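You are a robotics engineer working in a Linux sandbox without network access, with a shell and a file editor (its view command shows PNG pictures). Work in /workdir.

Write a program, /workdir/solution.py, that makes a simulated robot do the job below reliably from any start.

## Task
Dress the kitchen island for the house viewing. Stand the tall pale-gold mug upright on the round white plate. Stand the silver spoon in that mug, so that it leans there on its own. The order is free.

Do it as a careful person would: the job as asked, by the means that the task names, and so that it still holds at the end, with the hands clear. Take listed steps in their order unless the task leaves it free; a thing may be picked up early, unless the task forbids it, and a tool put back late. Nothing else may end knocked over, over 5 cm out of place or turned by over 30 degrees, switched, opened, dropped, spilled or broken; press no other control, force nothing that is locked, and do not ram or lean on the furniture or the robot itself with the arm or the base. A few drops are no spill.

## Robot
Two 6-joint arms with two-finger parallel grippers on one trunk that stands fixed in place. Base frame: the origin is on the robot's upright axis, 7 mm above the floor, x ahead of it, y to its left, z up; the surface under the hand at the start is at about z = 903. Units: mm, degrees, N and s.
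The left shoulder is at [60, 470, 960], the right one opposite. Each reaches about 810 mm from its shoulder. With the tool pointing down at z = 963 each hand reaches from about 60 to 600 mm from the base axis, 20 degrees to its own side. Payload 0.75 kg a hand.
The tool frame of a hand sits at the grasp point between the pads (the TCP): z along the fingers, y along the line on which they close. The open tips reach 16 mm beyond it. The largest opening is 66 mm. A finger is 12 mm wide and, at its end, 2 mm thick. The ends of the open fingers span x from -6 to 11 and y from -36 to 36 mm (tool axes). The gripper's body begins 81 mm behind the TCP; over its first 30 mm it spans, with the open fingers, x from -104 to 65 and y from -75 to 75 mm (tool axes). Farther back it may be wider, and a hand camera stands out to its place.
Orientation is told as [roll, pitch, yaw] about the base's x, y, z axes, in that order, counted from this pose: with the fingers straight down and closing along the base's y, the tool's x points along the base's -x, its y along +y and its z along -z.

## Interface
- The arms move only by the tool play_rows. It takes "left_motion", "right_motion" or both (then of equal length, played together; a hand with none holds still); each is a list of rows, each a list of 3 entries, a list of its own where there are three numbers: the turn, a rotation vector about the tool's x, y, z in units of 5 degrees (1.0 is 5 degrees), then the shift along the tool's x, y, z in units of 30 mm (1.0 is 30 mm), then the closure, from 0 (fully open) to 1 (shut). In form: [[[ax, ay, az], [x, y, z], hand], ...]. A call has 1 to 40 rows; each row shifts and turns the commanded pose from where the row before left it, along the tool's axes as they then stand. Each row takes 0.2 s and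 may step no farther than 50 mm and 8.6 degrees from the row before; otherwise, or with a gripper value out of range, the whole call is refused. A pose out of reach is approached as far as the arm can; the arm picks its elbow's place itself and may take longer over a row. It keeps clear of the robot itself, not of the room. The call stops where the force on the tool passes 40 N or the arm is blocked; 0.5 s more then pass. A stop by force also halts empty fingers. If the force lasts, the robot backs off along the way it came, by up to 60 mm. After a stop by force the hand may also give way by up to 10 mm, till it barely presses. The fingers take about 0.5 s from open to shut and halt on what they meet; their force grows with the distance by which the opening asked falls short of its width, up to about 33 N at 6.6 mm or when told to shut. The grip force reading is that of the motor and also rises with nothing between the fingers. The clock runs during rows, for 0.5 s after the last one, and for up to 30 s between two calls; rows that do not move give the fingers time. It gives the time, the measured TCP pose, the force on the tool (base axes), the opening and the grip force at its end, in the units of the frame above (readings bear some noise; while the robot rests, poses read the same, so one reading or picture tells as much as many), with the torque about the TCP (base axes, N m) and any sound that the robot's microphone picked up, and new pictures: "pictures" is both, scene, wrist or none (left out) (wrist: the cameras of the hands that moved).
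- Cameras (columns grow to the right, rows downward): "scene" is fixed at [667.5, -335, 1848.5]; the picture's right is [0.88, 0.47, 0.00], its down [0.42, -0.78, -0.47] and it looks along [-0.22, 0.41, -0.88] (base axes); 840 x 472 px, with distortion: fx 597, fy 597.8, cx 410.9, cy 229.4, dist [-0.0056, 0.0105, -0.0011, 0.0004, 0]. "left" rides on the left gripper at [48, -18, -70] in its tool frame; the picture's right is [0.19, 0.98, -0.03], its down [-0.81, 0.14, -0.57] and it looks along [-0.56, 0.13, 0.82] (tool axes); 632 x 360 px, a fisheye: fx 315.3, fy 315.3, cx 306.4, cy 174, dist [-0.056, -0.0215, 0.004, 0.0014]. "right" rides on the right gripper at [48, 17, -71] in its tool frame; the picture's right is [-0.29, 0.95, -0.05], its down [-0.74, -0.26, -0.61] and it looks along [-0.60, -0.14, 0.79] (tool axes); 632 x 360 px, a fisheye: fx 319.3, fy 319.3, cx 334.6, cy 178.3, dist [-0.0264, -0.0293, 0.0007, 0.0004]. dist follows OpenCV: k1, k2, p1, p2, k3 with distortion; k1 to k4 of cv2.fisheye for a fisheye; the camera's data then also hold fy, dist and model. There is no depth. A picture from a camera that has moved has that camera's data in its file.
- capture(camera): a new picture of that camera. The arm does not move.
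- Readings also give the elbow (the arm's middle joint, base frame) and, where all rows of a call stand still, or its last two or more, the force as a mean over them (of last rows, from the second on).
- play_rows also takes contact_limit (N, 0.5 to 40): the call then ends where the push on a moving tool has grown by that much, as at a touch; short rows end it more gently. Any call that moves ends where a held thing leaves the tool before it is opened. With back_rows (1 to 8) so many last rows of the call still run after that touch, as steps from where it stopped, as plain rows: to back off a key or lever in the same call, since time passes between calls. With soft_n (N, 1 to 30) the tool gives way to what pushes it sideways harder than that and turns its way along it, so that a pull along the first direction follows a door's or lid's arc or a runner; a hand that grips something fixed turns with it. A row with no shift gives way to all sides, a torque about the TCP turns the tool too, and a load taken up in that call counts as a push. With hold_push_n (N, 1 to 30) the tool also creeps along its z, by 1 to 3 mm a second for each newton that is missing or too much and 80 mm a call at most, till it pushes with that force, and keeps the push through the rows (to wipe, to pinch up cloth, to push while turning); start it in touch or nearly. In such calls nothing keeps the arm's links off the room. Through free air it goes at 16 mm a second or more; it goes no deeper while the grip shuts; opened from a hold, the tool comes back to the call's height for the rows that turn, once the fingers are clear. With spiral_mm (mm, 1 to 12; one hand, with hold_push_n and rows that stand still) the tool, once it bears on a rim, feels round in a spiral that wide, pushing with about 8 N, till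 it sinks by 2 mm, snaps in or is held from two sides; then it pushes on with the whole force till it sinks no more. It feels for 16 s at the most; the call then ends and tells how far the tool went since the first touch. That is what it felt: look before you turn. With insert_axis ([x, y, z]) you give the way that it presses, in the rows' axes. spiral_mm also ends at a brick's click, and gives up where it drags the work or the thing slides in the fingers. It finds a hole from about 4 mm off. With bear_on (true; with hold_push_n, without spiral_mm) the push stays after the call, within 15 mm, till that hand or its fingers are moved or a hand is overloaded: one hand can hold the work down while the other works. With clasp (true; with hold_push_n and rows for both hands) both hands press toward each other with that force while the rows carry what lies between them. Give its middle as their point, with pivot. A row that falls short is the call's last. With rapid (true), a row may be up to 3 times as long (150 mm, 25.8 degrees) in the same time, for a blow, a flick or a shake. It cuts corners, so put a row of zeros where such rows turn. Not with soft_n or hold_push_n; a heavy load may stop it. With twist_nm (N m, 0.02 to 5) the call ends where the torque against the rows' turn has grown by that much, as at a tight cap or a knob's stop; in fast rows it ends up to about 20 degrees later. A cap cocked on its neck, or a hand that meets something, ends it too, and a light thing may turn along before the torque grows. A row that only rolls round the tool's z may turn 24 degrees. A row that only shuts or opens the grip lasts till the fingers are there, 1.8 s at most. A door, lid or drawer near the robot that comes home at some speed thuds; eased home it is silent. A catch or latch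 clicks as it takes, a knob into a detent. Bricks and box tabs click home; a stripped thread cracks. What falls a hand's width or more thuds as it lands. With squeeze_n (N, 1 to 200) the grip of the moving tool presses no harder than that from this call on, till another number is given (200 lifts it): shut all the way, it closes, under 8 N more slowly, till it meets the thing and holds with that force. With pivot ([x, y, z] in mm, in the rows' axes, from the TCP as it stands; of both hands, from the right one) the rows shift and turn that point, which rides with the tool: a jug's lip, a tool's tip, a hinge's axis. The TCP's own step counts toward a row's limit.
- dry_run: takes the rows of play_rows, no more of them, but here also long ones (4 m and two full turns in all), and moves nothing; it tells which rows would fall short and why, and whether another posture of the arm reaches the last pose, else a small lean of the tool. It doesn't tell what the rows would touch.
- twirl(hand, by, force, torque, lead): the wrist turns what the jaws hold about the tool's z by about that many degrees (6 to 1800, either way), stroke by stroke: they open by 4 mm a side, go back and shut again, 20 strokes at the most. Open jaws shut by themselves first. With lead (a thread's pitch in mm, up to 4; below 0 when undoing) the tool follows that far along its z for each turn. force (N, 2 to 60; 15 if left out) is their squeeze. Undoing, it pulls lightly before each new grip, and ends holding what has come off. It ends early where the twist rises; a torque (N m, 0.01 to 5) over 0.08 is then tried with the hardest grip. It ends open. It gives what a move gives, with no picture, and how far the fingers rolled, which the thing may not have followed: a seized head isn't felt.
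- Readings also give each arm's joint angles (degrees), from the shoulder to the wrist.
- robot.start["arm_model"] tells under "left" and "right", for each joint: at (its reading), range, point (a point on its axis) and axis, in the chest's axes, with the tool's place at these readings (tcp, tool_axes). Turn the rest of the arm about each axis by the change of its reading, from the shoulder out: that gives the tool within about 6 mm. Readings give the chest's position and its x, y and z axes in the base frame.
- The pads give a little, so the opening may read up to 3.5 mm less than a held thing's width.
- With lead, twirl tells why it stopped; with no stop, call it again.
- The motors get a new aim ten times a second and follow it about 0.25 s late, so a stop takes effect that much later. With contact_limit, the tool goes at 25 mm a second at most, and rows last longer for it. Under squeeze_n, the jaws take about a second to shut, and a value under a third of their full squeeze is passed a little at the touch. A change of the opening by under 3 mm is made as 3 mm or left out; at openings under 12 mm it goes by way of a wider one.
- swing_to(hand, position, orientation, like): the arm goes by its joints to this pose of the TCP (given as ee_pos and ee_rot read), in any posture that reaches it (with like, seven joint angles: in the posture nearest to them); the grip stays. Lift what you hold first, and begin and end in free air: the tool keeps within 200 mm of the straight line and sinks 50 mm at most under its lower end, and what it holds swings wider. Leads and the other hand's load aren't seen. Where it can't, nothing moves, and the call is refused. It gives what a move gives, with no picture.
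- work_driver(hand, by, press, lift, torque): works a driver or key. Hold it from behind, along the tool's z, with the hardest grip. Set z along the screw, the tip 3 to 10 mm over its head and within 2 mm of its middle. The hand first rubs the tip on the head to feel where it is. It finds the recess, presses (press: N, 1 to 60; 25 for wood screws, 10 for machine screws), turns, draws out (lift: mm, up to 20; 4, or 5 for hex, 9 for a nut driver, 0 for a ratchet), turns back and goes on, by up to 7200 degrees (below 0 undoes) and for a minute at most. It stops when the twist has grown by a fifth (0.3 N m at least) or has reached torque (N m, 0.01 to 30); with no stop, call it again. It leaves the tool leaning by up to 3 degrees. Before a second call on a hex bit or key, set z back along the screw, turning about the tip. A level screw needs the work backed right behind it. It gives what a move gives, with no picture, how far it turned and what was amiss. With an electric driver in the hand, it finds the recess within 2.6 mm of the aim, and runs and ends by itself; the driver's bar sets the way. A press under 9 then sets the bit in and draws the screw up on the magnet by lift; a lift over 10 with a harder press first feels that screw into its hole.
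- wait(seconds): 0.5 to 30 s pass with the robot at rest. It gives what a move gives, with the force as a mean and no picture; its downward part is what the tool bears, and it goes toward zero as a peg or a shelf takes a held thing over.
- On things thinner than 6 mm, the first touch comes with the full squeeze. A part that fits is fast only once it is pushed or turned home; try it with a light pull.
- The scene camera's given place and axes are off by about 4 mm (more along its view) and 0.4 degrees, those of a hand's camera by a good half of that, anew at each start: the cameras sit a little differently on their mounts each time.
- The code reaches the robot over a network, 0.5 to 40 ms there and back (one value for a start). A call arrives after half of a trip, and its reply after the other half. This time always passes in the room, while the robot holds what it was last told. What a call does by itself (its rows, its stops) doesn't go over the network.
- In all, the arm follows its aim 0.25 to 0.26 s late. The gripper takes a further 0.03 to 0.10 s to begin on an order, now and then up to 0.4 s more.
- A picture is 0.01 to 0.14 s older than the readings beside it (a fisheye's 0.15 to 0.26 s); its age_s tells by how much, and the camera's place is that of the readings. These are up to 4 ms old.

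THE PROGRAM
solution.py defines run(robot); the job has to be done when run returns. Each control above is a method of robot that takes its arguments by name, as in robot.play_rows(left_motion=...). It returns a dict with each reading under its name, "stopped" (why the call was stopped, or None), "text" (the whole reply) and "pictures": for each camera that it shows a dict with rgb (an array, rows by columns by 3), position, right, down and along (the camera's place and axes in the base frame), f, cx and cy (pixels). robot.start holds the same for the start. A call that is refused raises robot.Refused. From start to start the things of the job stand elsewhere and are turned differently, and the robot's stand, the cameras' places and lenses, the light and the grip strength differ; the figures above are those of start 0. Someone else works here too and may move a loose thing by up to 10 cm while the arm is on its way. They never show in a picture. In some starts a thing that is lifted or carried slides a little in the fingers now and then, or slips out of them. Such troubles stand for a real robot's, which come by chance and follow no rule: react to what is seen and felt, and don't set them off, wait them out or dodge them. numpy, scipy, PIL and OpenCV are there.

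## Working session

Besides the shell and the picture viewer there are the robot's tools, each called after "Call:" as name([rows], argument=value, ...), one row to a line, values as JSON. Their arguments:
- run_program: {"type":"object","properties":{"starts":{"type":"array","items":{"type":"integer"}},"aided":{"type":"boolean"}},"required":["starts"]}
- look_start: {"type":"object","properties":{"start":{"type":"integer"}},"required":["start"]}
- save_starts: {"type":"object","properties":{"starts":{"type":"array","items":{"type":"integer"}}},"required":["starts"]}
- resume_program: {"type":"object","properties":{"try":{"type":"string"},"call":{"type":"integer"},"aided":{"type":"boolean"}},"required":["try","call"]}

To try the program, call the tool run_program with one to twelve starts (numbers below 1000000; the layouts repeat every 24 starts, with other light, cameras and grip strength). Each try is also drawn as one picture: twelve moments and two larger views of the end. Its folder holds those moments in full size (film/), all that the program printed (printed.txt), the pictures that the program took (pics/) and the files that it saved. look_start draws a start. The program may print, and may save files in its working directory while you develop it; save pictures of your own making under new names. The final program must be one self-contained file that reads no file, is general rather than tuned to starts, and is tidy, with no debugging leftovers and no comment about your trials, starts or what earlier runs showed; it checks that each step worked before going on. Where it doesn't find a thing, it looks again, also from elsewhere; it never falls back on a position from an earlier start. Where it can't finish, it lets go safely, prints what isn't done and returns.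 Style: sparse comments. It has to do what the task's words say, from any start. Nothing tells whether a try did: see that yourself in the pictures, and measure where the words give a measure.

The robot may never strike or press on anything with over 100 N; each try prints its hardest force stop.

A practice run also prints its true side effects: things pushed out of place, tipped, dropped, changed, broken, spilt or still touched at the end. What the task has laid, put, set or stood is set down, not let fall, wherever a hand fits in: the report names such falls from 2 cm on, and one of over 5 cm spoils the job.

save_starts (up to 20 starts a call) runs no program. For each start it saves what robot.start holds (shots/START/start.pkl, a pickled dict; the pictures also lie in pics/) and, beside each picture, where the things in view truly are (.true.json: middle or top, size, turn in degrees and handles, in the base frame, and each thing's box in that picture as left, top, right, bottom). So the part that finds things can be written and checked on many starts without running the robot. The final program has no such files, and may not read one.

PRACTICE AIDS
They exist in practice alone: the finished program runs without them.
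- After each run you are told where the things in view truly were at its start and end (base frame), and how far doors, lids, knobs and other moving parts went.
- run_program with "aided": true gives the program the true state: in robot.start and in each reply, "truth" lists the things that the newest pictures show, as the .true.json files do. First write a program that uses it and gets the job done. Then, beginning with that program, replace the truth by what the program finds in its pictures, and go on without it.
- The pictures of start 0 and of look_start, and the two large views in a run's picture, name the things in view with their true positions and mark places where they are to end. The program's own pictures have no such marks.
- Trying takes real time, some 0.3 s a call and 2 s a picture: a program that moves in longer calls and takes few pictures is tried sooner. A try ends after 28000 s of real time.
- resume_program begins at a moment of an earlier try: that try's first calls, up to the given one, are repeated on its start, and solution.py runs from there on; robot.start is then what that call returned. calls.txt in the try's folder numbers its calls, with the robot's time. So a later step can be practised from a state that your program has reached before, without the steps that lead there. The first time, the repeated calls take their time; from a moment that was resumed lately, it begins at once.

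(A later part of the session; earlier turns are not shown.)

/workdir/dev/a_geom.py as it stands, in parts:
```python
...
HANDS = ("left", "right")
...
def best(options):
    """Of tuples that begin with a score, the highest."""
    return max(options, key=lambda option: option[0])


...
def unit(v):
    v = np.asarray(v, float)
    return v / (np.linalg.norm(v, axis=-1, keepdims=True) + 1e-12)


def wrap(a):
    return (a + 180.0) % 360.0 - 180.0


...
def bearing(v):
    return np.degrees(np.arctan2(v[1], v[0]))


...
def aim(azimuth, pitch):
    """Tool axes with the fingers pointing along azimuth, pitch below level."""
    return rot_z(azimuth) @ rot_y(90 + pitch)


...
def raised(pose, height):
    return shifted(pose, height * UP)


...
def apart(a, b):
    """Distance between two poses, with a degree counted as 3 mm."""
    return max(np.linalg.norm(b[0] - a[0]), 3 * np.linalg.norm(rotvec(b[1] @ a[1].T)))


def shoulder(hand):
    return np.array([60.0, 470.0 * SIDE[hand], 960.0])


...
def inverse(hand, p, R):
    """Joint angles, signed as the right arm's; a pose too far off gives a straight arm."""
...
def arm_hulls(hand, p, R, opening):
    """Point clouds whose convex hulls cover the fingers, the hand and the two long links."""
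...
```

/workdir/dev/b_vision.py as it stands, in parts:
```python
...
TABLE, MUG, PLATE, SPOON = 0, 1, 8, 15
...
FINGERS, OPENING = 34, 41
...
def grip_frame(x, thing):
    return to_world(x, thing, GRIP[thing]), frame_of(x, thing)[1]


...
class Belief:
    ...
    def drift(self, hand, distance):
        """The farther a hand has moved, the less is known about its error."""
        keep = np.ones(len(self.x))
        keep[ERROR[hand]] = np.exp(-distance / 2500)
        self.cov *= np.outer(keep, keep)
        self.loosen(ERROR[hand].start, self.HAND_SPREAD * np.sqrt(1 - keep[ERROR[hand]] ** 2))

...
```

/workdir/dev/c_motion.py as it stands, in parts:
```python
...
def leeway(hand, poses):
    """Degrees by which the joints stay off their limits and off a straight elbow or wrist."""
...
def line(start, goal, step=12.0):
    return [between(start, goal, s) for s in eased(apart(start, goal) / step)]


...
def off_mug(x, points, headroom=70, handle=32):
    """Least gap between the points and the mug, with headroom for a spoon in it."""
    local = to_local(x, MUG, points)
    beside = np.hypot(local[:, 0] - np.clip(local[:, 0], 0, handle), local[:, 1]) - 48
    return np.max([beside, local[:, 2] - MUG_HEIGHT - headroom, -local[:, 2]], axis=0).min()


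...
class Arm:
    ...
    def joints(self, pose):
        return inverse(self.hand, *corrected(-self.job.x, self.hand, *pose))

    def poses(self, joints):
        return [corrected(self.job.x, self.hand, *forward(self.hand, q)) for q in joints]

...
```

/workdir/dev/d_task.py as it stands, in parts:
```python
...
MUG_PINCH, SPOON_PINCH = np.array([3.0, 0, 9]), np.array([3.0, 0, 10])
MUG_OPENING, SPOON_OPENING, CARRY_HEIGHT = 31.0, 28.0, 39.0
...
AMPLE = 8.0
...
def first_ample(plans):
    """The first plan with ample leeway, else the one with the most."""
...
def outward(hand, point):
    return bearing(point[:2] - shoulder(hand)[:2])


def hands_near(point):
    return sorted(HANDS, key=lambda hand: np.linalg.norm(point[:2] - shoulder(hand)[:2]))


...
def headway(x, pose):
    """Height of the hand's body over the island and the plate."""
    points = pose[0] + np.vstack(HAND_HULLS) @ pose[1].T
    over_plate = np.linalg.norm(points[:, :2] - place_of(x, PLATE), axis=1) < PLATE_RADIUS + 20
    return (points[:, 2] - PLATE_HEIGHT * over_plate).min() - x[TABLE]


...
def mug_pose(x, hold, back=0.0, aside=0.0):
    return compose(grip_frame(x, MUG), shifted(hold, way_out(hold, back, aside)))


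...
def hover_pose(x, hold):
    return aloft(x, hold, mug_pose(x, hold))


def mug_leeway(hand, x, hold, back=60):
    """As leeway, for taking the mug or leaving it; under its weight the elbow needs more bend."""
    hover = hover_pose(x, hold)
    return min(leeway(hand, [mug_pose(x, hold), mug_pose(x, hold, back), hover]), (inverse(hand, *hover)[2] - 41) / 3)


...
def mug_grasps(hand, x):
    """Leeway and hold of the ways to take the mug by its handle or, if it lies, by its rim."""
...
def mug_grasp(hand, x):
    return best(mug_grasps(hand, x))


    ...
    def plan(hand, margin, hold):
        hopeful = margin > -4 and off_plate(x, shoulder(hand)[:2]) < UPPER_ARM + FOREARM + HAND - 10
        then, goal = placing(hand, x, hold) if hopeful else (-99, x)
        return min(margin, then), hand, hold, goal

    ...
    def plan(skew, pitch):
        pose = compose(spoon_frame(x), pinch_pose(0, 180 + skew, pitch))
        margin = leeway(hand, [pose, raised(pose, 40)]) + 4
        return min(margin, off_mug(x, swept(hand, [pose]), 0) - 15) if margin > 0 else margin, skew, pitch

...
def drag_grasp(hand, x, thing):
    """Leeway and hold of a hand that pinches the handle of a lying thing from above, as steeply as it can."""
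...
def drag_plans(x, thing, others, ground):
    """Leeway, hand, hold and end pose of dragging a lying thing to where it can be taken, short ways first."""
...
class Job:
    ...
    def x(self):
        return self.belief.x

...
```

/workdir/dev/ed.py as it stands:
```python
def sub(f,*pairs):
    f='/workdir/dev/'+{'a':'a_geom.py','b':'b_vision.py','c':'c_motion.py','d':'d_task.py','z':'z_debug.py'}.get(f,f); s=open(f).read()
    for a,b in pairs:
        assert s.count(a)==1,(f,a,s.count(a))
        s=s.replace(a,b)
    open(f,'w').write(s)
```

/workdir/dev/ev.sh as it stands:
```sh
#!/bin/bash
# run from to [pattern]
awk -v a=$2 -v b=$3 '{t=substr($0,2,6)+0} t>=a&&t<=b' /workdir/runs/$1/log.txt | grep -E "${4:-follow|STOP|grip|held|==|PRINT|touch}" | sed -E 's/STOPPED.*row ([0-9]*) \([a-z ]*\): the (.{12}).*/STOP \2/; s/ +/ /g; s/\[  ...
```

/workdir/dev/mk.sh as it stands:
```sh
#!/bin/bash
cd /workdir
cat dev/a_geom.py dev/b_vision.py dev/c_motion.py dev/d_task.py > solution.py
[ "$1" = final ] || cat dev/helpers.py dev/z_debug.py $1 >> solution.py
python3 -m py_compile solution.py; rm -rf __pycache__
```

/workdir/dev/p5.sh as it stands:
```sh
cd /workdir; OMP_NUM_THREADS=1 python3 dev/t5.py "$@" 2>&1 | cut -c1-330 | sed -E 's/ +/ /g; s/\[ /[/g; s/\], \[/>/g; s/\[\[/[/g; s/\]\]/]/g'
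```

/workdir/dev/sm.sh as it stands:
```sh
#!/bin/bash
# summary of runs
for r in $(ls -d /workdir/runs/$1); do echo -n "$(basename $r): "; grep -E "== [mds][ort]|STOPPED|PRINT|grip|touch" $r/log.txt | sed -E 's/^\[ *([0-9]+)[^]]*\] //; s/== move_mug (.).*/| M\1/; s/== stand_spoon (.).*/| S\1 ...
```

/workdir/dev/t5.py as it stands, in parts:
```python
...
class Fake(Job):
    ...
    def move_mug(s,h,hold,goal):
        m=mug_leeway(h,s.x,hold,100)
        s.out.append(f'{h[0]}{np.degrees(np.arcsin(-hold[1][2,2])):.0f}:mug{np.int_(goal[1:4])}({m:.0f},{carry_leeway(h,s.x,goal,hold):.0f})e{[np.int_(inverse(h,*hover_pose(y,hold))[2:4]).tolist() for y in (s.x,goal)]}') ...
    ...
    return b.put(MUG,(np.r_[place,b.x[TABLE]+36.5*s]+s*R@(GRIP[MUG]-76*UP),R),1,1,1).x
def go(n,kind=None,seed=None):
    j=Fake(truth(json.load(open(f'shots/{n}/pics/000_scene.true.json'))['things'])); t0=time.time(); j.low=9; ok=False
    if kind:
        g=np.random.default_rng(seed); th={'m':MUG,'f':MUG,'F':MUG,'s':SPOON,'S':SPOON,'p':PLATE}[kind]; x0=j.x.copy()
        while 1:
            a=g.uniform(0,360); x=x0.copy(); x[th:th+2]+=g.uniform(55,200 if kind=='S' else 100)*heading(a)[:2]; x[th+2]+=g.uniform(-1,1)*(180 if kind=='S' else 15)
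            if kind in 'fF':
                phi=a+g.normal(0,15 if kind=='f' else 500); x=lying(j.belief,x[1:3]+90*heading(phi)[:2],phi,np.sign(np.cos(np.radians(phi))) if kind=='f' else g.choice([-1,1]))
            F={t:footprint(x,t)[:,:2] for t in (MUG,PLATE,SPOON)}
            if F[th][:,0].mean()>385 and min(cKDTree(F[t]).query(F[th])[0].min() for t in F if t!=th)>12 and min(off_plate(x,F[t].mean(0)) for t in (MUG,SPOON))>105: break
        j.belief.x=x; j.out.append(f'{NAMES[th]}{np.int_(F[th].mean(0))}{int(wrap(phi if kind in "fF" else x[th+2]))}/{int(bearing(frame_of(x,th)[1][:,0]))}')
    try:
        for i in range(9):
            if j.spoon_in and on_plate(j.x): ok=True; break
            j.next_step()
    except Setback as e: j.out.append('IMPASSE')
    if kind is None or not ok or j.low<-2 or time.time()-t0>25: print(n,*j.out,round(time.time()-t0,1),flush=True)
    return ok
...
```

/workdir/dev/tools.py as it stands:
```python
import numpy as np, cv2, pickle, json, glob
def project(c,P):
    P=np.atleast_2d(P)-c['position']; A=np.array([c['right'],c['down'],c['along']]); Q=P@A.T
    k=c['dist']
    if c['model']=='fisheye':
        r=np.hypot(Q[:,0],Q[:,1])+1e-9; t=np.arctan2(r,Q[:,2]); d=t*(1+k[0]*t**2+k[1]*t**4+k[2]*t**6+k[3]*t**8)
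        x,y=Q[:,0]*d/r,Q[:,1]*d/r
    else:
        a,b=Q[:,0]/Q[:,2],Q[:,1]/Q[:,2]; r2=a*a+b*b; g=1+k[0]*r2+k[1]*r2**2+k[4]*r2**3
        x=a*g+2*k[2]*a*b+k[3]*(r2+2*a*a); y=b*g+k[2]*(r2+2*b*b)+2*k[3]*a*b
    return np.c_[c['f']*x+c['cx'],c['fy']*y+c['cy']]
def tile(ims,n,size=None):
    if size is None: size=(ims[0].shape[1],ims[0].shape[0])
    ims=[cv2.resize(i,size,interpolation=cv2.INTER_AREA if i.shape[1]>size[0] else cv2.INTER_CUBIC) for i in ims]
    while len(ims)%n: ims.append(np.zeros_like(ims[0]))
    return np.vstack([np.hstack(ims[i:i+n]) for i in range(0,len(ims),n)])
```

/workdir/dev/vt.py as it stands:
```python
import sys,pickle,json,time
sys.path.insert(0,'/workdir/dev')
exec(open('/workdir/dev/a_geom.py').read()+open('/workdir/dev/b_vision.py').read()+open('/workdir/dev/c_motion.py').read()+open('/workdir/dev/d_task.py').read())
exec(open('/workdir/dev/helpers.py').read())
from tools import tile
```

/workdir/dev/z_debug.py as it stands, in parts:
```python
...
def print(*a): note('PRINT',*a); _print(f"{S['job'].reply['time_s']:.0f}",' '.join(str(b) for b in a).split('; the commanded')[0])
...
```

```bash
cd /workdir && dev/sm.sh '055*'; dev/ev.sh 055_start129 218 640 'follow right.* w 1[01]|STOP|grip|held' | cut -c1-150; grep STOPPED runs/055_start129/log.txt | sed -E 's/.*row ([0-9]+).*/\1/' | tr '\n' ' '
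```

```text
055_start129: | Mr t0 w10.1 15xSTOP40 h16 t0 <r force> | Mr t0 w10.1 17xSTOP40 h18 t5 <r force > | Mr t0 w10.1 h-0 t0 | Sr h2 w9.1 t0 <Done.> 
[219 #19] grip right 0 10 33 mug[468 143 987] y-62 t0 z909
[223 #20] r [489 81 1058] miss [-2 5 -32] [-2 1 0] F [4 6 -16] w 10 q [62 42 61 -83 33 88] L [18 20 6 7.] mug[465 145 996] y-62 t4 z913
[226 #21] r [489 81 1058] miss [-0 4 -29] [-2 1 0] F [11 20 -21] w 10 q [62 41 61 -83 34 88] L [26 35 5 6.] mug[468 145 999] y-62 t4 z916
15x[226 #22] STOP force on the
[274 #37] r [490 85 1027] miss [-0 -0 -2] [1 1 -0] F [5 9 -1] w 10 q [61 41 60 -81 34 90] L [25 35 5 6.] mug[467 145 998] y-63 t3 z918
[275 #38] r [490 85 1023] miss [-0 -1 0] [0 0 -0] F [4 8 -0] w 10 q [61 41 61 -82 34 90] L [25 35 5 6.] mug[467 143 995] y-63 t3 z914
[278 #39] r [490 85 1019] miss [-0 -1 1] [0 0 -0] F [-0 -4 -1] w 10 q [61 41 62 -83 33 92] L [25 35 5 6.] mug[467 143 993] y-63 t3 z911
[280 #40] r [490 85 1015] miss [-0 -1 6] [1 0 -0] F [2 5 2] w 10 q [61 41 62 -84 34 92] L [25 35 5 6.] mug[467 144 995] y-63 t2 z914
[282 #41] grip right 31 31 0 mug[468 138 987] y-59 t0 z909
[366 #63] grip right 31 31 0 mug[468 138 987] y-58 t0 z909
[372 #67] grip right 0 10 33 mug[468 138 987] y-58 t0 z909
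[376 #68] r [494 79 1056] miss [1 1 -29] [-2 0 0] F [0 1 -13] w 10 q [59 39 65 -86 28 90] L [17 14 8 10.] mug[469 136 999] y-58 t4 z916
[378 #69] r [494 79 1056] miss [1 2 -26] [-2 1 0] F [9 16 -17] w 10 q [59 39 64 -85 28 89] L [25 29 8 10.] mug[470 137 1003] y-58 t3 z920
2x[378 #70] STOP force on the
[385 #72] r [494 79 1056] miss [2 2 -21] [-1 1 -0] F [13 20 -23] w 10 q [60 39 63 -85 28 90] L [31 40 6 6.] mug[471 138 1008] y-58 t2 z927
15x[385 #73] STOP force on the
[426 #88] r [496 80 1038] miss [0 0 -1] [-0 -0 0] F [8 13 -2] w 10 q [59 39 64 -86 28 89] L [31 40 6 6.] mug[470 136 1008] y-57 t4 z926
[428 #89] r [496 80 1034] miss [-0 -0 1] [0 0 -0] F [7 13 -2] w 10 q [59 39 64 -86 28 91] L [31 40 6 6.] mug[469 136 1008] y-58 t3 z925
[429 #90] r [496 80 1030] miss [-0 -0 3] [0 0 -0] F [0 4 -2] w 10 q [59 39 65 -87 28 91] L [31 40 6 6.] mug[469 136 1006] y-57 t3 z924
[430 #91] r [496 80 1026] miss [-0 -0 8] [0 -0 -0] F [5 9 -0] w 10 q [59 39 65 -89 28 93] L [31 40 6 6.] mug[469 136 1007] y-58 t3 z926
[433 #92] grip right 31 31 0 mug[473 132 991] y-57 t5 z906
[528 #117] grip right 31 31 0 mug[473 124 987] y-59 t0 z909
[538 #125] grip right 0 10 32 mug[473 124 987] y-59 t0 z909
[541 #126] r [498 65 1055] miss [2 1 -24] [-2 0 0] F [0 2 -13] w 10 q [58 37 67 -87 28 90] L [18 17 1 4.] mug[476 122 1004] y-59 t4 z921
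[543 #127] r [498 65 1055] miss [1 -0 -2] [0 -0 -0] F [7 13 -9] w 10 q [58 35 67 -88 28 93] L [19 20 1 4.] mug[476 122 1029] y-59 t2 z949
[546 #128] r [565 5 1049] miss [-1 -0 1] [0 0 0] F [-12 -17 -3] w 10 q [51 36 67 -88 28 94] L [16 18 3 6.] mug[548 64 1026] y-67 t2 z946
[550 #129] r [623 -62 1049] miss [-0 -1 -0] [-0 -0 0] F [-16 -16 -1] w 10 q [44 36 68 -90 29 96] L [14 17 6 13.] mug[614 -4 1023] y-75 t2 z942
[553 #130] r [671 -137 1049] miss [-0 -0 -0] [-0 0 0] F [-19 -13 -3] w 10 q [37 36 67 -89 30 95] L [13 17 7 16.] mug[670 -78 1024] y-82 t2 z943
[553 #132] held mug [51, 86] [670 -66 -83 101 38 -1 0] err [3 -7 0] slip [-3 1 0] [-0 1 -0]
[559 #133] r [672 -137 1039] miss [-1 -0 -7] [-0 0 -0] F [2 2 2] w 10 q [37 37 68 -90 30 98] L [15 17 12 16.] mug[669 -78 1008] y-83 t1 z929
[560 #134] r [672 -137 1035] miss [0 0 0] [0 -0 -0] F [3 3 2] w 10 q [37 37 68 -93 29 101] L [15 17 12 16.] mug[671 -76 1012] y-82 t1 z934
[562 #135] r [672 -137 1031] miss [0 -0 0] [0 -0 0] F [1 2 2] w 10 q [37 37 68 -95 29 102] L [15 17 12 16.] mug[671 -76 1008] y-82 t1 z930
[563 #136] r [672 -137 1027] miss [-0 1 -0] [-0 -0 0] F [3 1 2] w 10 q [37 38 68 -95 29 103] L [15 17 12 16.] mug[670 -76 1003] y-82 t1 z924
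[565 #137] r [672 -137 1023] miss [0 0 -0] [-0 -0 0] F [3 2 3] w 10 q [37 38 69 -97 29 105] L [15 17 12 16.] mug[670 -76 999] y-82 t1 z921
[566 #138] r [672 -137 1019] miss [0 -0 0] [0 0 0] F [0 1 1] w 10 q [37 38 69 -96 29 105] L [15 17 12 16.] mug[670 -77 996] y-82 t0 z918
[567 #139] r [672 -137 1015] miss [-0 1 1] [0 -0 0] F [3 1 3] w 10 q [37 38 69 -97 29 106] L [15 17 12 16.] mug[670 -75 994] y-82 t0 z915
[569 #140] r [672 -137 1011] miss [0 0 5] [0 -0 0] F [1 2 3] w 10 q [37 38 69 -99 29 107] L [15 17 12 16.] mug[670 -76 994] y-82 t1 z915
[570 #141] r [672 -137 1007] miss [0 0 9] [0 -0 0] F [3 0 5] w 10 q [37 38 69 -99 29 108] L [15 17 12 16.] mug[670 -76 994] y-82 t1 z915
[572 #142] grip right 31 31 0 mug[670 -75 994] y-82 t0 z916
8 12 14 13 14 15 14 12 12 14 14 15 13 17 15 8 12 3 10 9 7 15 13 12 11 12 13 13 12 12 12 12 
```

```bash
cd /workdir && dev/p5.sh > /tmp/p5_before.txt; python3 - <<'EOF'
import sys; sys.path.insert(0,'dev')
from ed import sub
sub('b',('FINGERS, OPENING = 34, 41','FINGERS, OPENING, LIFTING_BEND = 34, 41, 42'),
('np.zeros(20)]','np.zeros(20), 64]'),('[0.1] * 8]','[0.1] * 9]'))
sub('d',('''def mug_leeway(hand, x, hold, back=60):
    """As leeway, for taking the mug or leaving it; under its weight the elbow needs more bend."""
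    hover = hover_pose(x, hold)
    return min(leeway(hand, [mug_pose(x, hold), mug_pose(x, hold, back), hover]), (inverse(hand, *hover)[2] - 41) / 3)
''','''def mug_leeway(hand, x, hold, taking):
    """As leeway, for taking the mug or leaving it; under its weight the elbow needs more bend, most of all to lift."""
    hover = hover_pose(x, hold)
    bends = x[LIFTING_BEND] + [0, 7] if taking else [50, 65]
    ease = np.interp(inverse(hand, *hover)[2], [11, 38, *bends, 170], [-10, -1, SCANT, AMPLE, 45])
    return min(ease, leeway(hand, [mug_pose(x, hold), mug_pose(x, hold, 100 if taking else 60), hover]))
'''),
('AMPLE = 8.0','SCANT, AMPLE = 3.0, 8.0'),
('min(mug_leeway(hand, x, hold, 100), headway','min(mug_leeway(hand, x, hold, True), headway'),
('[(mug_leeway(hand, x, hold, 100), hold)','[(mug_leeway(hand, x, hold, True), hold)'),
('margin = mug_leeway(hand, goal, hold)','margin = mug_leeway(hand, goal, hold, False)'),
('''        if plan[0] < 3:
''','''        if plan[0] < np.clip(max(mug_grasp(hand, self.x)[0] for hand in HANDS) - 1, 0, SCANT):
'''),
('''                patience -= 5 * isinstance(trouble, Impasse)
''','''                patience -= 5 * isinstance(trouble, Impasse)
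                self.x[LIFTING_BEND] += 4 * isinstance(trouble, Strain)
'''))
sub('c',('''    def follow(self, poses, learn=True):
        self.job.belief.drift(self.hand, apart(self.pose, poses[-1]))
        self.trail += map(self.joints, poses)
''','''    def way_here(self):
        """The poses by which the hand has come since its fingers last moved."""
        trail = self.poses(self.trail)
        return trail[:np.argmin([apart(self.pose, pose) for pose in trail]) + 1]

    def follow(self, poses, learn=True):
        self.job.belief.drift(self.hand, apart(self.pose, poses[-1]))
        if self.opening == 0:
            self.trail = [self.joints(pose) for pose in self.way_here() + poses]
'''),
('''        trail = self.poses(self.trail)
        for _ in range(4):
            if self.opening > 0 or self.width < 0.5:
                return
            trail = trail[:np.argmin([apart(self.pose, pose) for pose in trail]) + 1]
            with suppress(Setback):
                self.follow(line(self.pose, trail[-1], 8) + trail[::-1])
                return
''','''        for _ in range(4):
            if self.opening > 0 or self.width < 0.5:
                return
            way = self.way_here()[::-1]
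            with suppress(Setback):
                return self.follow(line(self.pose, way[0], 8) + way)
'''))
EOF
sed -i 's/mug_leeway(h,s.x,hold,100)/mug_leeway(h,s.x,hold,True)/' dev/t5.py; dev/mk.sh; dev/p5.sh > /tmp/p5_after.txt; sed -E 's/ r:spoon.*| l:spoon[^l]*$//' /tmp/p5_after.txt | cut -c1-170; diff <(sed 's/ [0-9.]*$//; s/([^)]*)//g' /tmp/p5_before.txt) <(sed 's/ [0-9.]*$//; s/([^)]*)//g' /tmp/p5_after.txt) | grep -c '^<'
```

```text
0 l22:mug[469 154 91](10,18)e[125, 97>118, 85]
1 l22:mug[474 147 92](16,19)e[116, 90>115, 85]
2 l13:mug[480 -22 110](8,6)e[72, 85>60, 77] r13:mug[707 -213 102](11,9)e[78, -91>68, -93]
3 l22:mug[541 -56 73](20,9)e[109, 82>66, 65]
4 l22:mug[462 146 97](13,20)e[123, 88>113, 80]
5 l22:mug[457 70 130](18,8)e[103, 87>65, 64] r22:mug[688 -101 146](5,7)e[66, -62>60, 59]
6 l22:mug[465 168 91](11,17)e[124, 95>119, 86]
7 l22:mug[490 147 93](16,20)e[117, 86>112, 83]
8 l32:mug[416 70 136](17,7)e[94, 62>62, 53] r22:mug[672 -77 144](9,7)e[77, -70>62, 56]
9 l22:mug[429 87 135](17,10)e[113, 86>70, 62] r22:mug[661 -59 151](6,7)e[68, -60>61, 60]
10 l13:mug[458 55 130](19,7)e[105, 109>62, 73] r22:mug[682 -84 146](8,6)e[71, -65>59, 57]
11 l22:mug[449 72 129](17,10)e[104, 89>70, 64] r13:mug[678 -132 105](9,7)e[72, -94>60, -84]
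12 l22:mug[596 -3 72](17,9)e[111, 88>67, 62]
13 l22:mug[688 448 79](15,8)e[117, -88>83, -71]
14 l13:mug[635 -31 73](15,4)e[118, 105>54, 77]
15 l22:mug[610 9 70](16,8)e[99, 84>65, 53]
16 l13:mug[616 -2 76](16,9)e[111, 114>67, 86]
17 l13:mug[443 -12 114](17,8)e[95, 90>63, 76] r22:mug[695 -120 138](10,7)e[77, -72>62, 49]
18 l22:mug[470 70 131](15,7)e[89, 79>62, 65] r13:mug[676 -226 99](9,12)e[73, -98>78, -102]
19 l22:mug[420 92 133](19,12)e[109, 84>75, 62] r13:mug[655 -130 109](8,10)e[72, -92>69, -91]
20 l22:mug[460 -3 111](18,8)e[96, 77>65, 68] r22:mug[677 -89 143](6,6)e[68, -69>62, 52]
21 l22:mug[480 10 112](17,9)e[95, 78>67, 68] r13:mug[660 -141 104](7,9)e[69, -88>67, -90]
22 l22:mug[533 79 94](14,18)e[118, 92>92, 78]
23 l22:mug[576 -3 88](20,9)e[103, 82>66, 70]
11
```

Call:
resume_program(try="052_start129", call=59, aided=true)

```text
start 129: the program ran to its end; ended at 1057 s after 274 calls; force stops 17, the hardest at 40 N; side effects: none; picture: runs/056_start129/film.png
truly, at the start (base frame, mm): latte mug middle [502.0, 176.0, 987.0], turned 90.0 degrees; side plate top [670.0, -54.0, 916.0], turned -157.0 degrees; spoon middle [499.0, -212.0, 918.0], turned 90.0 degrees; gold mug top [502.0, 158.0, 916.0], turned 90.0 degrees; side plate middle [670.0, -54.0, 920.0], turned -157.0 degrees
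truly, at the end (base frame, mm): latte mug middle [674.0, -77.0, 994.0], turned -83.0 degrees; side plate top [670.0, -54.0, 916.0], turned -157.0 degrees; spoon middle [647.0, -72.0, 1019.0], turned 40.0 degrees; gold mug top [672.0, -59.0, 923.0], turned -83.0 degrees
258 Setback: stopped in row 11 (right hand): the force on the tool passed its limit at 40 N (the readings are from after the stop)
376 Setback: stopped in row 12 (right hand): the force on the tool passed its limit at 40 N (the readings are from after the stop)
499 Setback: stopped in row 10 (right hand): the force on the tool passed its limit at 40 N (the readings are from after the stop)
622 Setback: stopped in row 9 (right hand): the force on the tool passed its limit at 40 N (the readings are from after the stop)
741 Setback: stopped in row 13 (right hand): the force on the tool passed its limit at 40 N (the readings are from after the stop)
1057 Done.
t 1056.7 calls 274 views 51
```

```bash
cd /workdir && dev/sm.sh '056*'; awk '{print $NF}' /tmp/p5_after.txt | tr '\n' ' '; timeout 560 dev/p5.sh 48 mf
```

```text
056_start129: | Mr t0 w10.1 4xSTOP40 t0 <r force> | Mr t0 w10.1 3xSTOP40 t0 <r force> | Mr t0 w10.1 4xSTOP40 t0 <r force> | Mr t0 w10.1 3xSTOP40 t0 <r force > | Mr t0 w10.1 3xSTOP40 t0 <r force> | Mr t0 w10.1 h-0 t0 | Sr h10 w9.4 t0 <Done.> 
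19.4 4.3 0.5 0.0 21.9 5.0 6.6 0.6 2.6 6.4 2.5 2.5 0.0 0.0 0.2 0.1 0.1 3.7 0.8 1.9 3.4 0.9 0.1 0.0 m 1.0
5 mug[710 182]7/94 IMPASSE 0.6
6 mug[460 90]-94/177 r40:mug[430 63 -48](7,6)e[69, -10>60, -5] r40:mug[430 -76 -128](8,10)e[71, -13>70, -48] r:spoon[11 0 118][-2 -15 10]e[57, 98] l13:mug[642 83 -112](9,8)e[73, 93>65, 89] 1.3
10 mug[706 96]-11/75 IMPASSE 0.6
21 mug[653 17]-5/81 IMPASSE 0.6
10 mug[739 148]8/95 IMPASSE 0.6
f 0.9166666666666666
```

```bash
cd /workdir && cat > dev/t24.py <<'EOF'
from t5 import *
np.set_printoptions(precision=0,suppress=True)
V=pickle.load(open('runs/056_start129/views.pkl','rb'))
x=[v for v in V if v['by']=='expect'][0]['x']; print(x[:8])
for h in HANDS:
    for m,hold in mug_grasps(h,x): print(h,round(m,1),[inverse(h,*p) for p in (mug_pose(x,hold),mug_pose(x,hold,100),hover_pose(x,hold))])
EOF
OMP_NUM_THREADS=1 python3 dev/t24.py
```

```text
[906. 465. 156. -64. 102.   0.   0.   0.]
left 1.7 [array([ -60.,   41.,   60.,   69.,   82., -100.]), array([ -71.,   42.,   59.,   67.,   92., -103.]), array([-60.,  40.,  56.,  68.,  85., -94.])]
left 2.4 [array([ -62.,   43.,   63.,   78.,   84., -106.]), array([ -72.,   44.,   61.,   75.,   94., -107.]), array([ -62.,   41.,   60.,   78.,   85., -100.])]
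left 0.8 [array([-59.,  40.,  56.,  58.,  82., -93.]), array([-69.,  40.,  56.,  58.,  91., -98.]), array([-59.,  40.,  50.,  58.,  86., -87.])]
left -0.2 [array([-57.,  40.,  51.,  50.,  83., -87.]), array([-67.,  40.,  53.,  50.,  91., -94.]), array([-57.,  41.,  43.,  49.,  88., -81.])]
right 1.3 [array([ 61.,  43.,  58., -67.,  35.,  77.]), array([ 68.,  27.,  87., -83.,  38., 100.]), array([ 61.,  41.,  53., -59.,  38.,  68.])]
right 2.6 [array([ 61.,  43.,  65., -92.,  34., 101.]), array([  69.,   28.,   91., -103.,   43.,  119.]), array([ 61.,  40.,  61., -84.,  35.,  91.])]
right -1.0 [array([ 60.,  46.,  46., -43.,  44.,  54.]), array([ 66.,  27.,  80., -59.,  40.,  77.]), array([ 60.,  46.,  38., -38.,  49.,  47.])]
right -25.7 [array([ 59.,  52.,  30., -30.,  57.,  40.]), array([ 65.,  28.,  73., -43.,  45.,  61.]), array([ 59.,  58.,  11., -26.,  68.,  33.])]
```

```bash
cd /workdir && for r in runs/0[3-5]*_start*; do [ -f $r/log.txt ] || continue; a=$(grep -m1 -oE 'mug\[[^]]*\] y[-0-9]+ t[0-9]+' $r/log.txt); b=$(grep -m1 -oE 'survey mug\[[^]]*\] y[-0-9]+ t(8|9)[0-9]' $r/log.txt); [ -n "$b" ] && echo "${r:5} $a -> ${b:7}"; done | awk '!s[$2$3$8$9]++' | cut -c1-100; python3 - <<'EOF'
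import cv2
im=cv2.imread('/workdir/runs/052_start120/film.png'); cv2.imwrite('/tmp/o.png',im[:600])
EOF
```

```text
034_start2 mug[550  -1 980] y90 t0 -> mug[663 297 935] y56 t85
034_start21 mug[480  66 978] y92 t0 -> mug[592 212 932] y133 t85
035_start21 mug[592 212 932] y133 t85 -> mug[592 212 932] y133 t85
037_start3 mug[489 147 939] y57 t85 -> mug[489 147 939] y57 t85
043_start100 mug[495 271 989] y97 t0 -> mug[526 183 944] y145 t85
043_start102 mug[500 260 981] y91 t0 -> mug[576 371 937] y145 t85
043_start105 mug[502 176 987] y90 t0 -> mug[578 293 939] y149 t85
043_start98 mug[550  -1 980] y90 t0 -> mug[649  92 935] y134 t85
045_start107 mug[555 162 978] y84 t0 -> mug[545 160 933] y4 t85
045_start109 mug[482 663 990] y95 t0 -> mug[459 585 942] y145 t85
046_start109 mug[482 663 990] y95 t0 -> mug[484 733 942] y97 t85
047_start97 mug[509 205 975] y92 t0 -> mug[582 329 931] y152 t85
051_start2 mug[550  -1 980] y90 t0 -> mug[637 -49 935] y72 t85
053_start129 mug[502 176 987] y90 t0 -> mug[435 308 939] y22 t85
```

View /tmp/o.png

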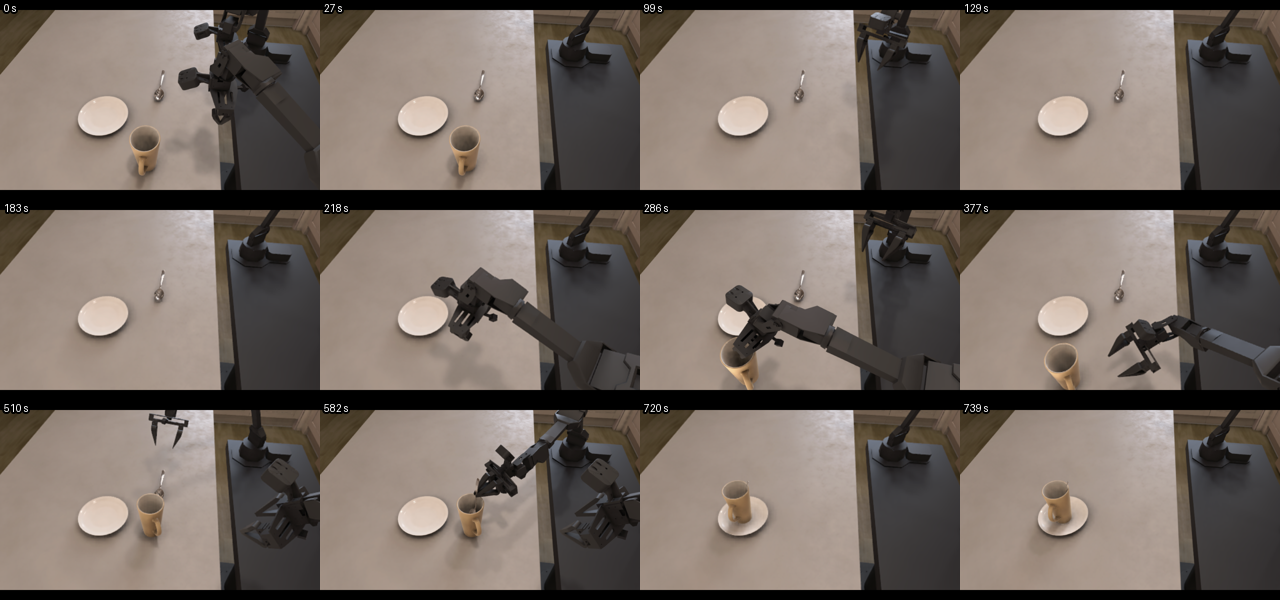

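```bash
cd /workdir && awk '$2>30 && $2<225' runs/052_start120/calls.txt | awk '{printf "%s:%d%s ",$1,$2,substr($4,1,1)}'; ls runs/052_start120/pics | grep png | head -24 | tr '\n' ' '; python3 - <<'EOF'
import cv2,glob,sys
sys.path.insert(0,'dev')
from tools import tile
F=sorted(glob.glob('runs/052_start120/pics/*.png'))[7:16]; ims=[]
for f in F:
    im=cv2.resize(cv2.imread(f),(426,240)); cv2.putText(im,f.split('/')[-1],(5,230),0,.6,(0,255,255),2); ims.append(im)
cv2.imwrite('/tmp/o.png',tile(ims,3))
EOF
```

```text
8:38p 9:38c 10:69p 11:77p 12:79p 13:79c 14:81p 15:81c 16:83p 17:83p 18:85p 19:90p 20:98p 21:99p 22:108p 23:110p 24:110c 25:118p 26:118c 27:128p 28:128c 29:138p 30:141p 31:141c 32:154p 33:163p 34:170p 35:170c 36:173p 37:173c 38:175p 39:176p 40:177p 41:179p 42:180p 43:181p 44:183p 45:184p 46:186p 47:193p 48:194p 49:199p 50:205p 51:205c 52:214p 53:218p 54:218c 000_left.png 000_right.png 000_scene.png 001_left.png 002_right.png 010_scene.png 013_left.png 019_left.png 021_left.png 034_scene.png 037_left.png 040_scene.png 044_left.png 050_left.png 053_left.png 070_scene.png 074_left.png 081_left.png 083_left.png 085_left.png 088_left.png 100_scene.png 101_right.png 104_scene.png 
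```

View /tmp/o.png

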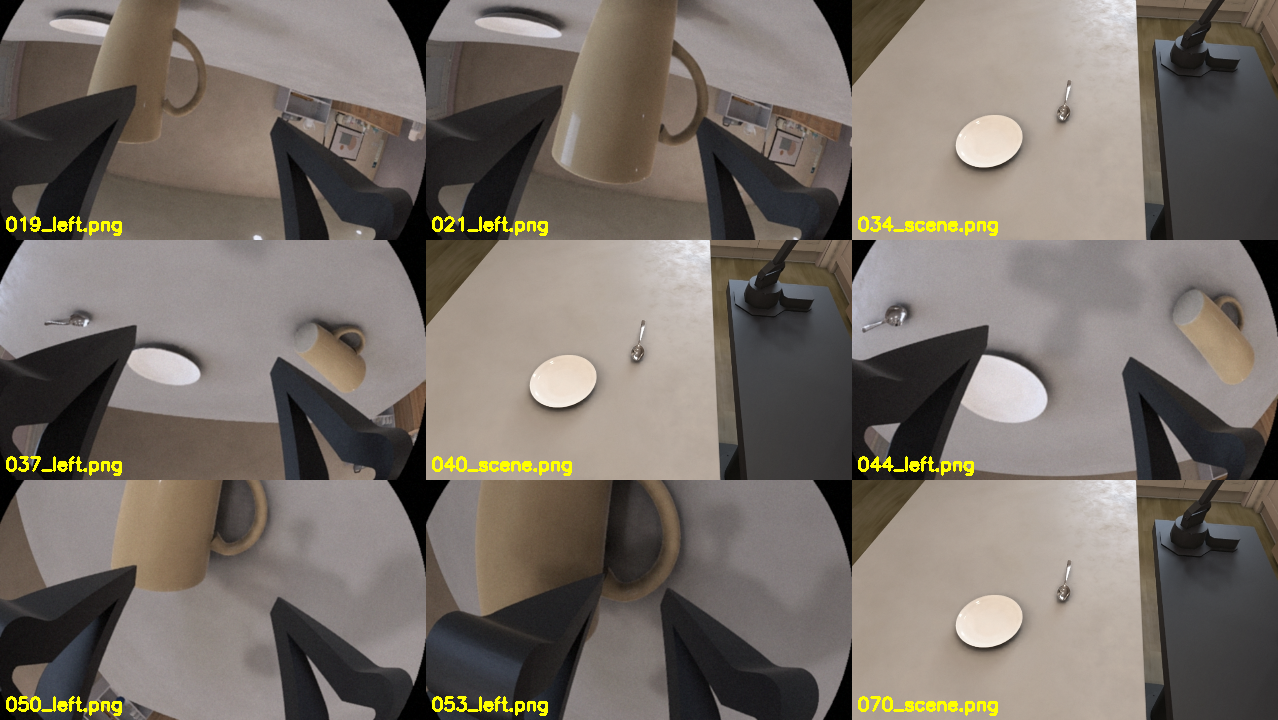

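```bash
cd /workdir && python3 - <<'EOF'
s=open('dev/t5.py').read()
s=s.replace("def go(n,kind=None,seed=None):","def go(n,kind=None,seed=None,only=False):").replace("    try:\n        for i in range(9):","    if only: return j\n    try:\n        for i in range(9):").replace("print(n,*j.out","print(seed if kind else n,*j.out")
open('dev/t5.py','w').write(s)
EOF
cat > dev/t24.py <<'EOF'
from t5 import *
np.set_printoptions(precision=0,suppress=True,linewidth=200)
for kind in 'fF':
  for i in range(96):
    j=go(i%24,kind,i,True); x=j.x
    m=max(mug_grasp(h,x)[0] for h in HANDS)
    if m>2: continue
    g=[drag_grasp(h,x,MUG)[0] for h in HANDS]
    if max(g)>-1:
        if max(g)<3 or 1:
            p=first_ample(chain([(-50,)],drag_plans(x,MUG,{PLATE,SPOON},j.ground)))
            if p[0]<0: print(kind,i,'no way',round(m),np.array(g),round(p[0]))
        continue
    point,axes=grip_frame(x,MUG); bar=axes[:,2]; hand=hands_near(point)[0]; R_=[]
    for pitch,aside,side in product((90,75,62,52,45,38,30,24),(0,-20,20,-40,40,-65,65),(1,-1)):
        along=aim(outward(hand,point)+aside,pitch)[:,2]; across=side*unit(np.cross(bar,along)); R=np.c_[np.cross(across,along),across,along]; pose=point-R@SPOON_PINCH,R
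        c=[leeway(hand,[pose,raised(pose,45)]),headway(x,pose),55-100*abs(across[2]),off_mug(x,np.vstack(arm_hulls(hand,*pose,SPOON_OPENING)),0,0)+8]
        R_.append((min(c),pitch,aside,np.array(c)))
    print(kind,i,round(m),'r',round(np.linalg.norm(point[:2]-shoulder(hand)[:2])),'axis',round(wrap(bearing(bar)-outward(hand,point))),'handle',round(wrap(bearing(axes[:,0])-outward(hand,point))),*best(R_)[1:])
EOF
OMP_NUM_THREADS=1 timeout 570 python3 dev/t24.py
```

```text
f 5 -26 r 699 axis 26 handle 114 45 -20 [ 2. -1. -1. 11.]
f 10 -26 r 749 axis 13 handle 101 38 0 [-10.  -7.  29. -15.]
f 21 -26 r 733 axis 27 handle 114 38 0 [ 3. -7.  9. -3.]
f 34 -26 r 737 axis 29 handle 117 38 0 [ 1. -8.  6.  1.]
f 53 -26 r 751 axis 12 handle 99 38 0 [-14.  -6.  32. -16.]
f 64 -26 r 744 axis 12 handle 99 38 0 [ -5.  -6.  32. -13.]
f 69 -26 r 717 axis 27 handle 114 45 0 [ 1.  5. 17. -2.]
f 82 -26 r 776 axis 8 handle 96 30 0 [-20. -19.  34. -18.]
f 85 -26 r 661 axis -22 handle 66 52 -40 [ -4.  18.  32. -12.]
F 13 -26 r 633 axis 59 handle -28 38 65 [ -7.  -3.  44. -22.]
F 17 -26 r 765 axis 70 handle -17 90 0 [-26.  58.  55. -14.]
F 21 -1 r 731 axis 5 handle -83 45 0 [-13.  -5.  48. -23.]
F 23 -26 r 629 axis 48 handle -39 45 65 [-12. -14.  29. -14.]
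F 24 -26 r 563 axis 42 handle -45 62 65 [ 9. 35. 36. -6.]
F 42 -26 r 745 axis -7 handle -94 38 0 [ -4.  -6.  41. -19.]
F 51 1 r 702 axis 80 handle -7 90 0 [-26.  77.  55. -14.]
F 56 no way -26 [-11.   6.] -22
F 73 -26 r 633 axis 60 handle -28 30 65 [  1. -18.  41. -19.]
F 82 -26 r 742 axis 76 handle -12 90 0 [-26.  76.  55. -16.]
F 86 -23 r 708 axis 71 handle -16 90 0 [-26.  58.  55. -14.]
```

```bash
cd /workdir && python3 - <<'EOF'
import sys; sys.path.insert(0,'dev')
from ed import sub
sub('d',('''        margin = min(leeway(hand, [pose, raised(pose, 45)]), headway(x, pose), 55 - 100 * abs(across[2]))
        if margin > -AMPLE:
            points = np.vstack(arm_hulls(hand, *pose, SPOON_OPENING))
            margin = min(margin, off_mug(x, points, 0, 0) + 8 if thing == MUG else off_mug(x, points, 0) - 8)
''','''        margin = min(leeway(hand, [pose, raised(pose, 45)]), 55 - 100 * abs(across[2]))
        if margin > -AMPLE:
            points = np.vstack(arm_hulls(hand, *pose, SPOON_OPENING))
            gap = min(headway(x, pose), off_mug(x, points, 0, 0) + 8 if thing == MUG else off_mug(x, points, 0) - 10)
            margin = min(margin, max(gap, gap / 8))
'''))
EOF
dev/mk.sh; mkdir -p old/v29; cp dev/[a-d]_*.py dev/z_debug.py old/v29/
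```

```text
(no output)
```

Call:
run_program(starts=[130,131,132,133,134,135,136,137,138,139], aided=true)

```text
start 130: the program ran to its end; ended at 553 s after 164 calls; force stops 0; side effects: none; picture: runs/057_start130/film.png
truly, at the start (base frame, mm): latte mug middle [557.0, 148.0, 983.0], turned 85.0 degrees; side plate top [691.0, -79.0, 919.0], turned -109.0 degrees; spoon middle [524.0, -236.0, 921.0], turned 85.0 degrees; gold mug top [556.0, 133.0, 920.0], turned 85.0 degrees; middle island unit drawer middle [548.0, -42.0, 791.0], slid to 0.0 (shut 0.0, open 475.0)
truly, at the end (base frame, mm): latte mug middle [674.0, -77.0, 989.0], turned 140.0 degrees; side plate top [691.0, -79.0, 919.0], turned -109.0 degrees; spoon middle [706.0, -83.0, 1012.0], turned -148.0 degrees; gold mug top [686.0, -88.0, 926.0], turned 140.0 degrees
truly, parts that move: middle island unit drawer slides from 0 (shut) to 475 (open) mm: 0 at the start, 0 to 0 on the way, 0 at the end; far island unit drawer slides from 0 (shut) to 475 (open) mm: 0 at the start, 0 to 0 on the way, 0 at the end; near island unit drawer slides from 0 (shut) to 475 (open) mm: 0 at the start, 0 to 0 on the way, 0 at the end
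65 Setback: the mug is not where it was
552 Done.
t 552.5 calls 164 views 36

start 131: the program ran to its end; ended at 718 s after 224 calls; force stops 0; side effects: none; picture: runs/057_start131/film.png
truly, at the start (base frame, mm): latte mug middle [555.0, 162.0, 978.0], turned 84.0 degrees; side plate top [687.0, -128.0, 912.0], turned -88.0 degrees; spoon middle [513.0, -222.0, 914.0], turned 84.0 degrees; gold mug top [553.0, 146.0, 912.0], turned 84.0 degrees; middle island unit drawer middle [542.0, -29.0, 783.0], slid to 0.0 (shut 0.0, open 475.0)
truly, at the end (base frame, mm): latte mug middle [673.0, -122.0, 985.0], turned 110.0 degrees; side plate top [687.0, -128.0, 912.0], turned -88.0 degrees; spoon middle [695.0, -129.0, 1007.0], turned -170.0 degrees; gold mug top [678.0, -137.0, 919.0], turned 110.0 degrees
truly, parts that move: middle island unit drawer slides from 0 (shut) to 475 (open) mm: 0 at the start, 0 to 0 on the way, 0 at the end; far island unit drawer slides from 0 (shut) to 475 (open) mm: 0 at the start, 0 to 0 on the way, 0 at the end; near island unit drawer slides from 0 (shut) to 475 (open) mm: 0 at the start, 0 to 0 on the way, 0 at the end
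94 Setback: the mug is not where it was
718 Done.
t 718.3 calls 224 views 46

start 132: the program ran to its end; ended at 320 s after 100 calls; force stops 0; side effects: none; picture: runs/057_start132/film.png
truly, at the start (base frame, mm): latte mug middle [515.0, 172.0, 981.0], turned 88.0 degrees; side plate top [598.0, -5.0, 917.0], turned -2.0 degrees; spoon middle [503.0, -213.0, 919.0], turned 88.0 degrees; gold mug top [515.0, 156.0, 918.0], turned 88.0 degrees; side plate middle [598.0, -5.0, 921.0], turned -2.0 degrees
truly, at the end (base frame, mm): latte mug middle [602.0, 6.0, 987.0], turned 71.0 degrees; side plate top [598.0, -5.0, 917.0], turned -2.0 degrees; spoon middle [615.0, 4.0, 1010.0], turned -169.0 degrees; gold mug top [597.0, -9.0, 924.0], turned 71.0 degrees
320 Done.
t 319.7 calls 100 views 25

start 133: the program ran to its end; ended at 578 s after 157 calls; force stops 0; side effects: none; picture: runs/057_start133/film.png
truly, at the start (base frame, mm): latte mug middle [482.0, 663.0, 990.0], turned 95.0 degrees; side plate top [690.0, 448.0, 919.0], turned -34.0 degrees; spoon middle [518.0, 277.0, 921.0], turned 95.0 degrees
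truly, at the end (base frame, mm): latte mug middle [699.0, 463.0, 996.0], turned 78.0 degrees; side plate top [690.0, 448.0, 919.0], turned -34.0 degrees; spoon middle [703.0, 428.0, 1021.0], turned 118.0 degrees
truly, parts that move: far island unit drawer slides from 0 (shut) to 475 (open) mm: 0 at the start, 0 to 0 on the way, 0 at the end
188 Setback: the spoon is not where it was
289 Setback: the fingers have missed the spoon
578 Done.
t 578.3 calls 157 views 30

start 134: the program ran to its end; ended at 296 s after 92 calls; force stops 1, the hardest at 40 N; side effects: none; picture: runs/057_start134/film.png
truly, at the start (base frame, mm): latte mug middle [494.0, 173.0, 985.0], turned 89.0 degrees; side plate top [643.0, -38.0, 915.0], turned 180.0 degrees; spoon middle [488.0, -214.0, 918.0], turned 89.0 degrees; gold mug top [493.0, 156.0, 917.0], turned 89.0 degrees; side plate middle [643.0, -38.0, 919.0], turned 180.0 degrees
truly, at the end (base frame, mm): latte mug middle [645.0, -15.0, 991.0], turned 75.0 degrees; side plate top [643.0, -38.0, 915.0], turned 180.0 degrees; spoon middle [660.0, -23.0, 1016.0], turned -171.0 degrees; gold mug top [641.0, -32.0, 922.0], turned 75.0 degrees
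296 Done.
t 296.0 calls 92 views 21

start 135: the program ran to its end; ended at 313 s after 94 calls; force stops 0; side effects: none; picture: runs/057_start135/film.png
truly, at the start (base frame, mm): latte mug middle [580.0, 179.0, 991.0], turned 86.0 degrees; side plate top [618.0, 3.0, 925.0], turned 176.0 degrees; spoon middle [552.0, -207.0, 927.0], turned 86.0 degrees; side plate middle [618.0, 3.0, 929.0], turned 176.0 degrees; middle island unit drawer middle [574.0, -13.0, 796.0], slid to 0.0 (shut 0.0, open 475.0)
truly, at the end (base frame, mm): latte mug middle [616.0, 25.0, 997.0], turned 75.0 degrees; side plate top [618.0, 3.0, 925.0], turned 176.0 degrees; spoon middle [629.0, 15.0, 1019.0], turned -150.0 degrees; gold mug top [612.0, 9.0, 932.0], turned 75.0 degrees
truly, parts that move: middle island unit drawer slides from 0 (shut) to 475 (open) mm: 0 at the start, 0 to 0 on the way, 0 at the end; far island unit drawer slides from 0 (shut) to 475 (open) mm: 0 at the start, 0 to 0 on the way, 0 at the end; near island unit drawer slides from 0 (shut) to 475 (open) mm: 0 at the start, 0 to 0 on the way, 0 at the end
313 Done.
t 313.2 calls 94 views 21

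start 136: the program ran to its end; ended at 561 s after 189 calls; force stops 0; side effects: none; picture: runs/057_start136/film.png
truly, at the start (base frame, mm): latte mug middle [551.0, 182.0, 996.0], turned 84.0 degrees; side plate top [618.0, -4.0, 925.0], turned -8.0 degrees; spoon middle [508.0, -203.0, 928.0], turned 84.0 degrees; side plate middle [618.0, -4.0, 929.0], turned -8.0 degrees; middle island unit drawer middle [537.0, -11.0, 796.0], slid to 0.0 (shut 0.0, open 475.0)
truly, at the end (base frame, mm): latte mug middle [619.0, 10.0, 1002.0], turned 77.0 degrees; side plate top [618.0, -4.0, 925.0], turned -8.0 degrees; spoon middle [634.0, 5.0, 1027.0], turned -173.0 degrees; gold mug top [615.0, -7.0, 932.0], turned 77.0 degrees
truly, parts that move: middle island unit drawer slides from 0 (shut) to 475 (open) mm: 0 at the start, 0 to 0 on the way, 0 at the end
62 Setback: the mug is not where it was
377 Setback: stopped in row 6 (right hand): the held thing left the tool
561 Done.
t 561.1 calls 189 views 42

start 137: the program ran to its end; ended at 573 s after 159 calls; force stops 0; side effects: none; picture: runs/057_start137/film.png
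truly, at the start (base frame, mm): latte mug middle [512.0, 78.0, 992.0], turned 94.0 degrees; side plate top [704.0, -116.0, 922.0], turned 80.0 degrees; spoon middle [536.0, -309.0, 925.0], turned 94.0 degrees
truly, at the end (base frame, mm): latte mug middle [682.0, -100.0, 998.0], turned 150.0 degrees; side plate top [704.0, -116.0, 922.0], turned 80.0 degrees; spoon middle [671.0, -115.0, 1022.0], turned 13.0 degrees; gold mug top [697.0, -109.0, 929.0], turned 150.0 degrees
truly, parts that move: middle island unit drawer slides from 0 (shut) to 475 (open) mm: 0 at the start, 0 to 0 on the way, 0 at the end; near island unit drawer slides from 0 (shut) to 475 (open) mm: 0 at the start, 0 to 0 on the way, 0 at the end
573 Done.
t 572.9 calls 159 views 34

start 138: the program ran to its end; ended at 625 s after 199 calls; force stops 0; side effects: none; picture: runs/057_start138/film.png
truly, at the start (base frame, mm): latte mug middle [528.0, 57.0, 975.0], turned 86.0 degrees; side plate top [678.0, -226.0, 911.0], turned -61.0 degrees; spoon middle [502.0, -328.0, 913.0], turned 86.0 degrees; gold mug top [526.0, 42.0, 911.0], turned 86.0 degrees; side plate middle [678.0, -226.0, 915.0], turned -61.0 degrees
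truly, at the end (base frame, mm): latte mug middle [669.0, -209.0, 981.0], turned 88.0 degrees; side plate top [677.0, -226.0, 911.0], turned -61.0 degrees; spoon middle [683.0, -218.0, 1002.0], turned -180.0 degrees; gold mug top [669.0, -225.0, 918.0], turned 88.0 degrees; far island unit drawer middle [486.0, -687.0, 782.0], slid to 0.0 (shut 0.0, open 475.0)
truly, parts that move: middle island unit drawer slides from 0 (shut) to 475 (open) mm: 0 at the start, 0 to 0 on the way, 0 at the end; near island unit drawer slides from 0 (shut) to 475 (open) mm: 0 at the start, 0 to 0 on the way, 0 at the end; far island unit drawer slides from 0 (shut) to 475 (open) mm: 0 at the start, 0 to 0 on the way, 0 at the end
442 Setback: the spoon is not where it was
625 Done.
t 624.6 calls 199 views 48

start 139: the program ran to its end; ended at 699 s after 209 calls; force stops 0; side effects: none; picture: runs/057_start139/film.png
truly, at the start (base frame, mm): latte mug middle [501.0, 146.0, 988.0], turned 88.0 degrees; side plate top [657.0, -130.0, 917.0], turned -21.0 degrees; spoon middle [488.0, -241.0, 920.0], turned 88.0 degrees; gold mug top [501.0, 129.0, 918.0], turned 88.0 degrees; side plate middle [657.0, -130.0, 921.0], turned -21.0 degrees
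truly, at the end (base frame, mm): latte mug middle [644.0, -122.0, 994.0], turned 141.0 degrees; side plate top [657.0, -130.0, 917.0], turned -21.0 degrees; spoon middle [677.0, -127.0, 1018.0], turned 179.0 degrees; gold mug top [658.0, -133.0, 924.0], turned 141.0 degrees
truly, parts that move: middle island unit drawer slides from 0 (shut) to 475 (open) mm: 0 at the start, 0 to 0 on the way, 0 at the end; far island unit drawer slides from 0 (shut) to 475 (open) mm: 0 at the start, 0 to 0 on the way, 0 at the end
346 Setback: stopped in row 18 (right hand): the held thing left the tool
463 Setback: stopped in row 14 (right hand): the held thing left the tool
699 Done.
t 698.7 calls 209 views 43
```

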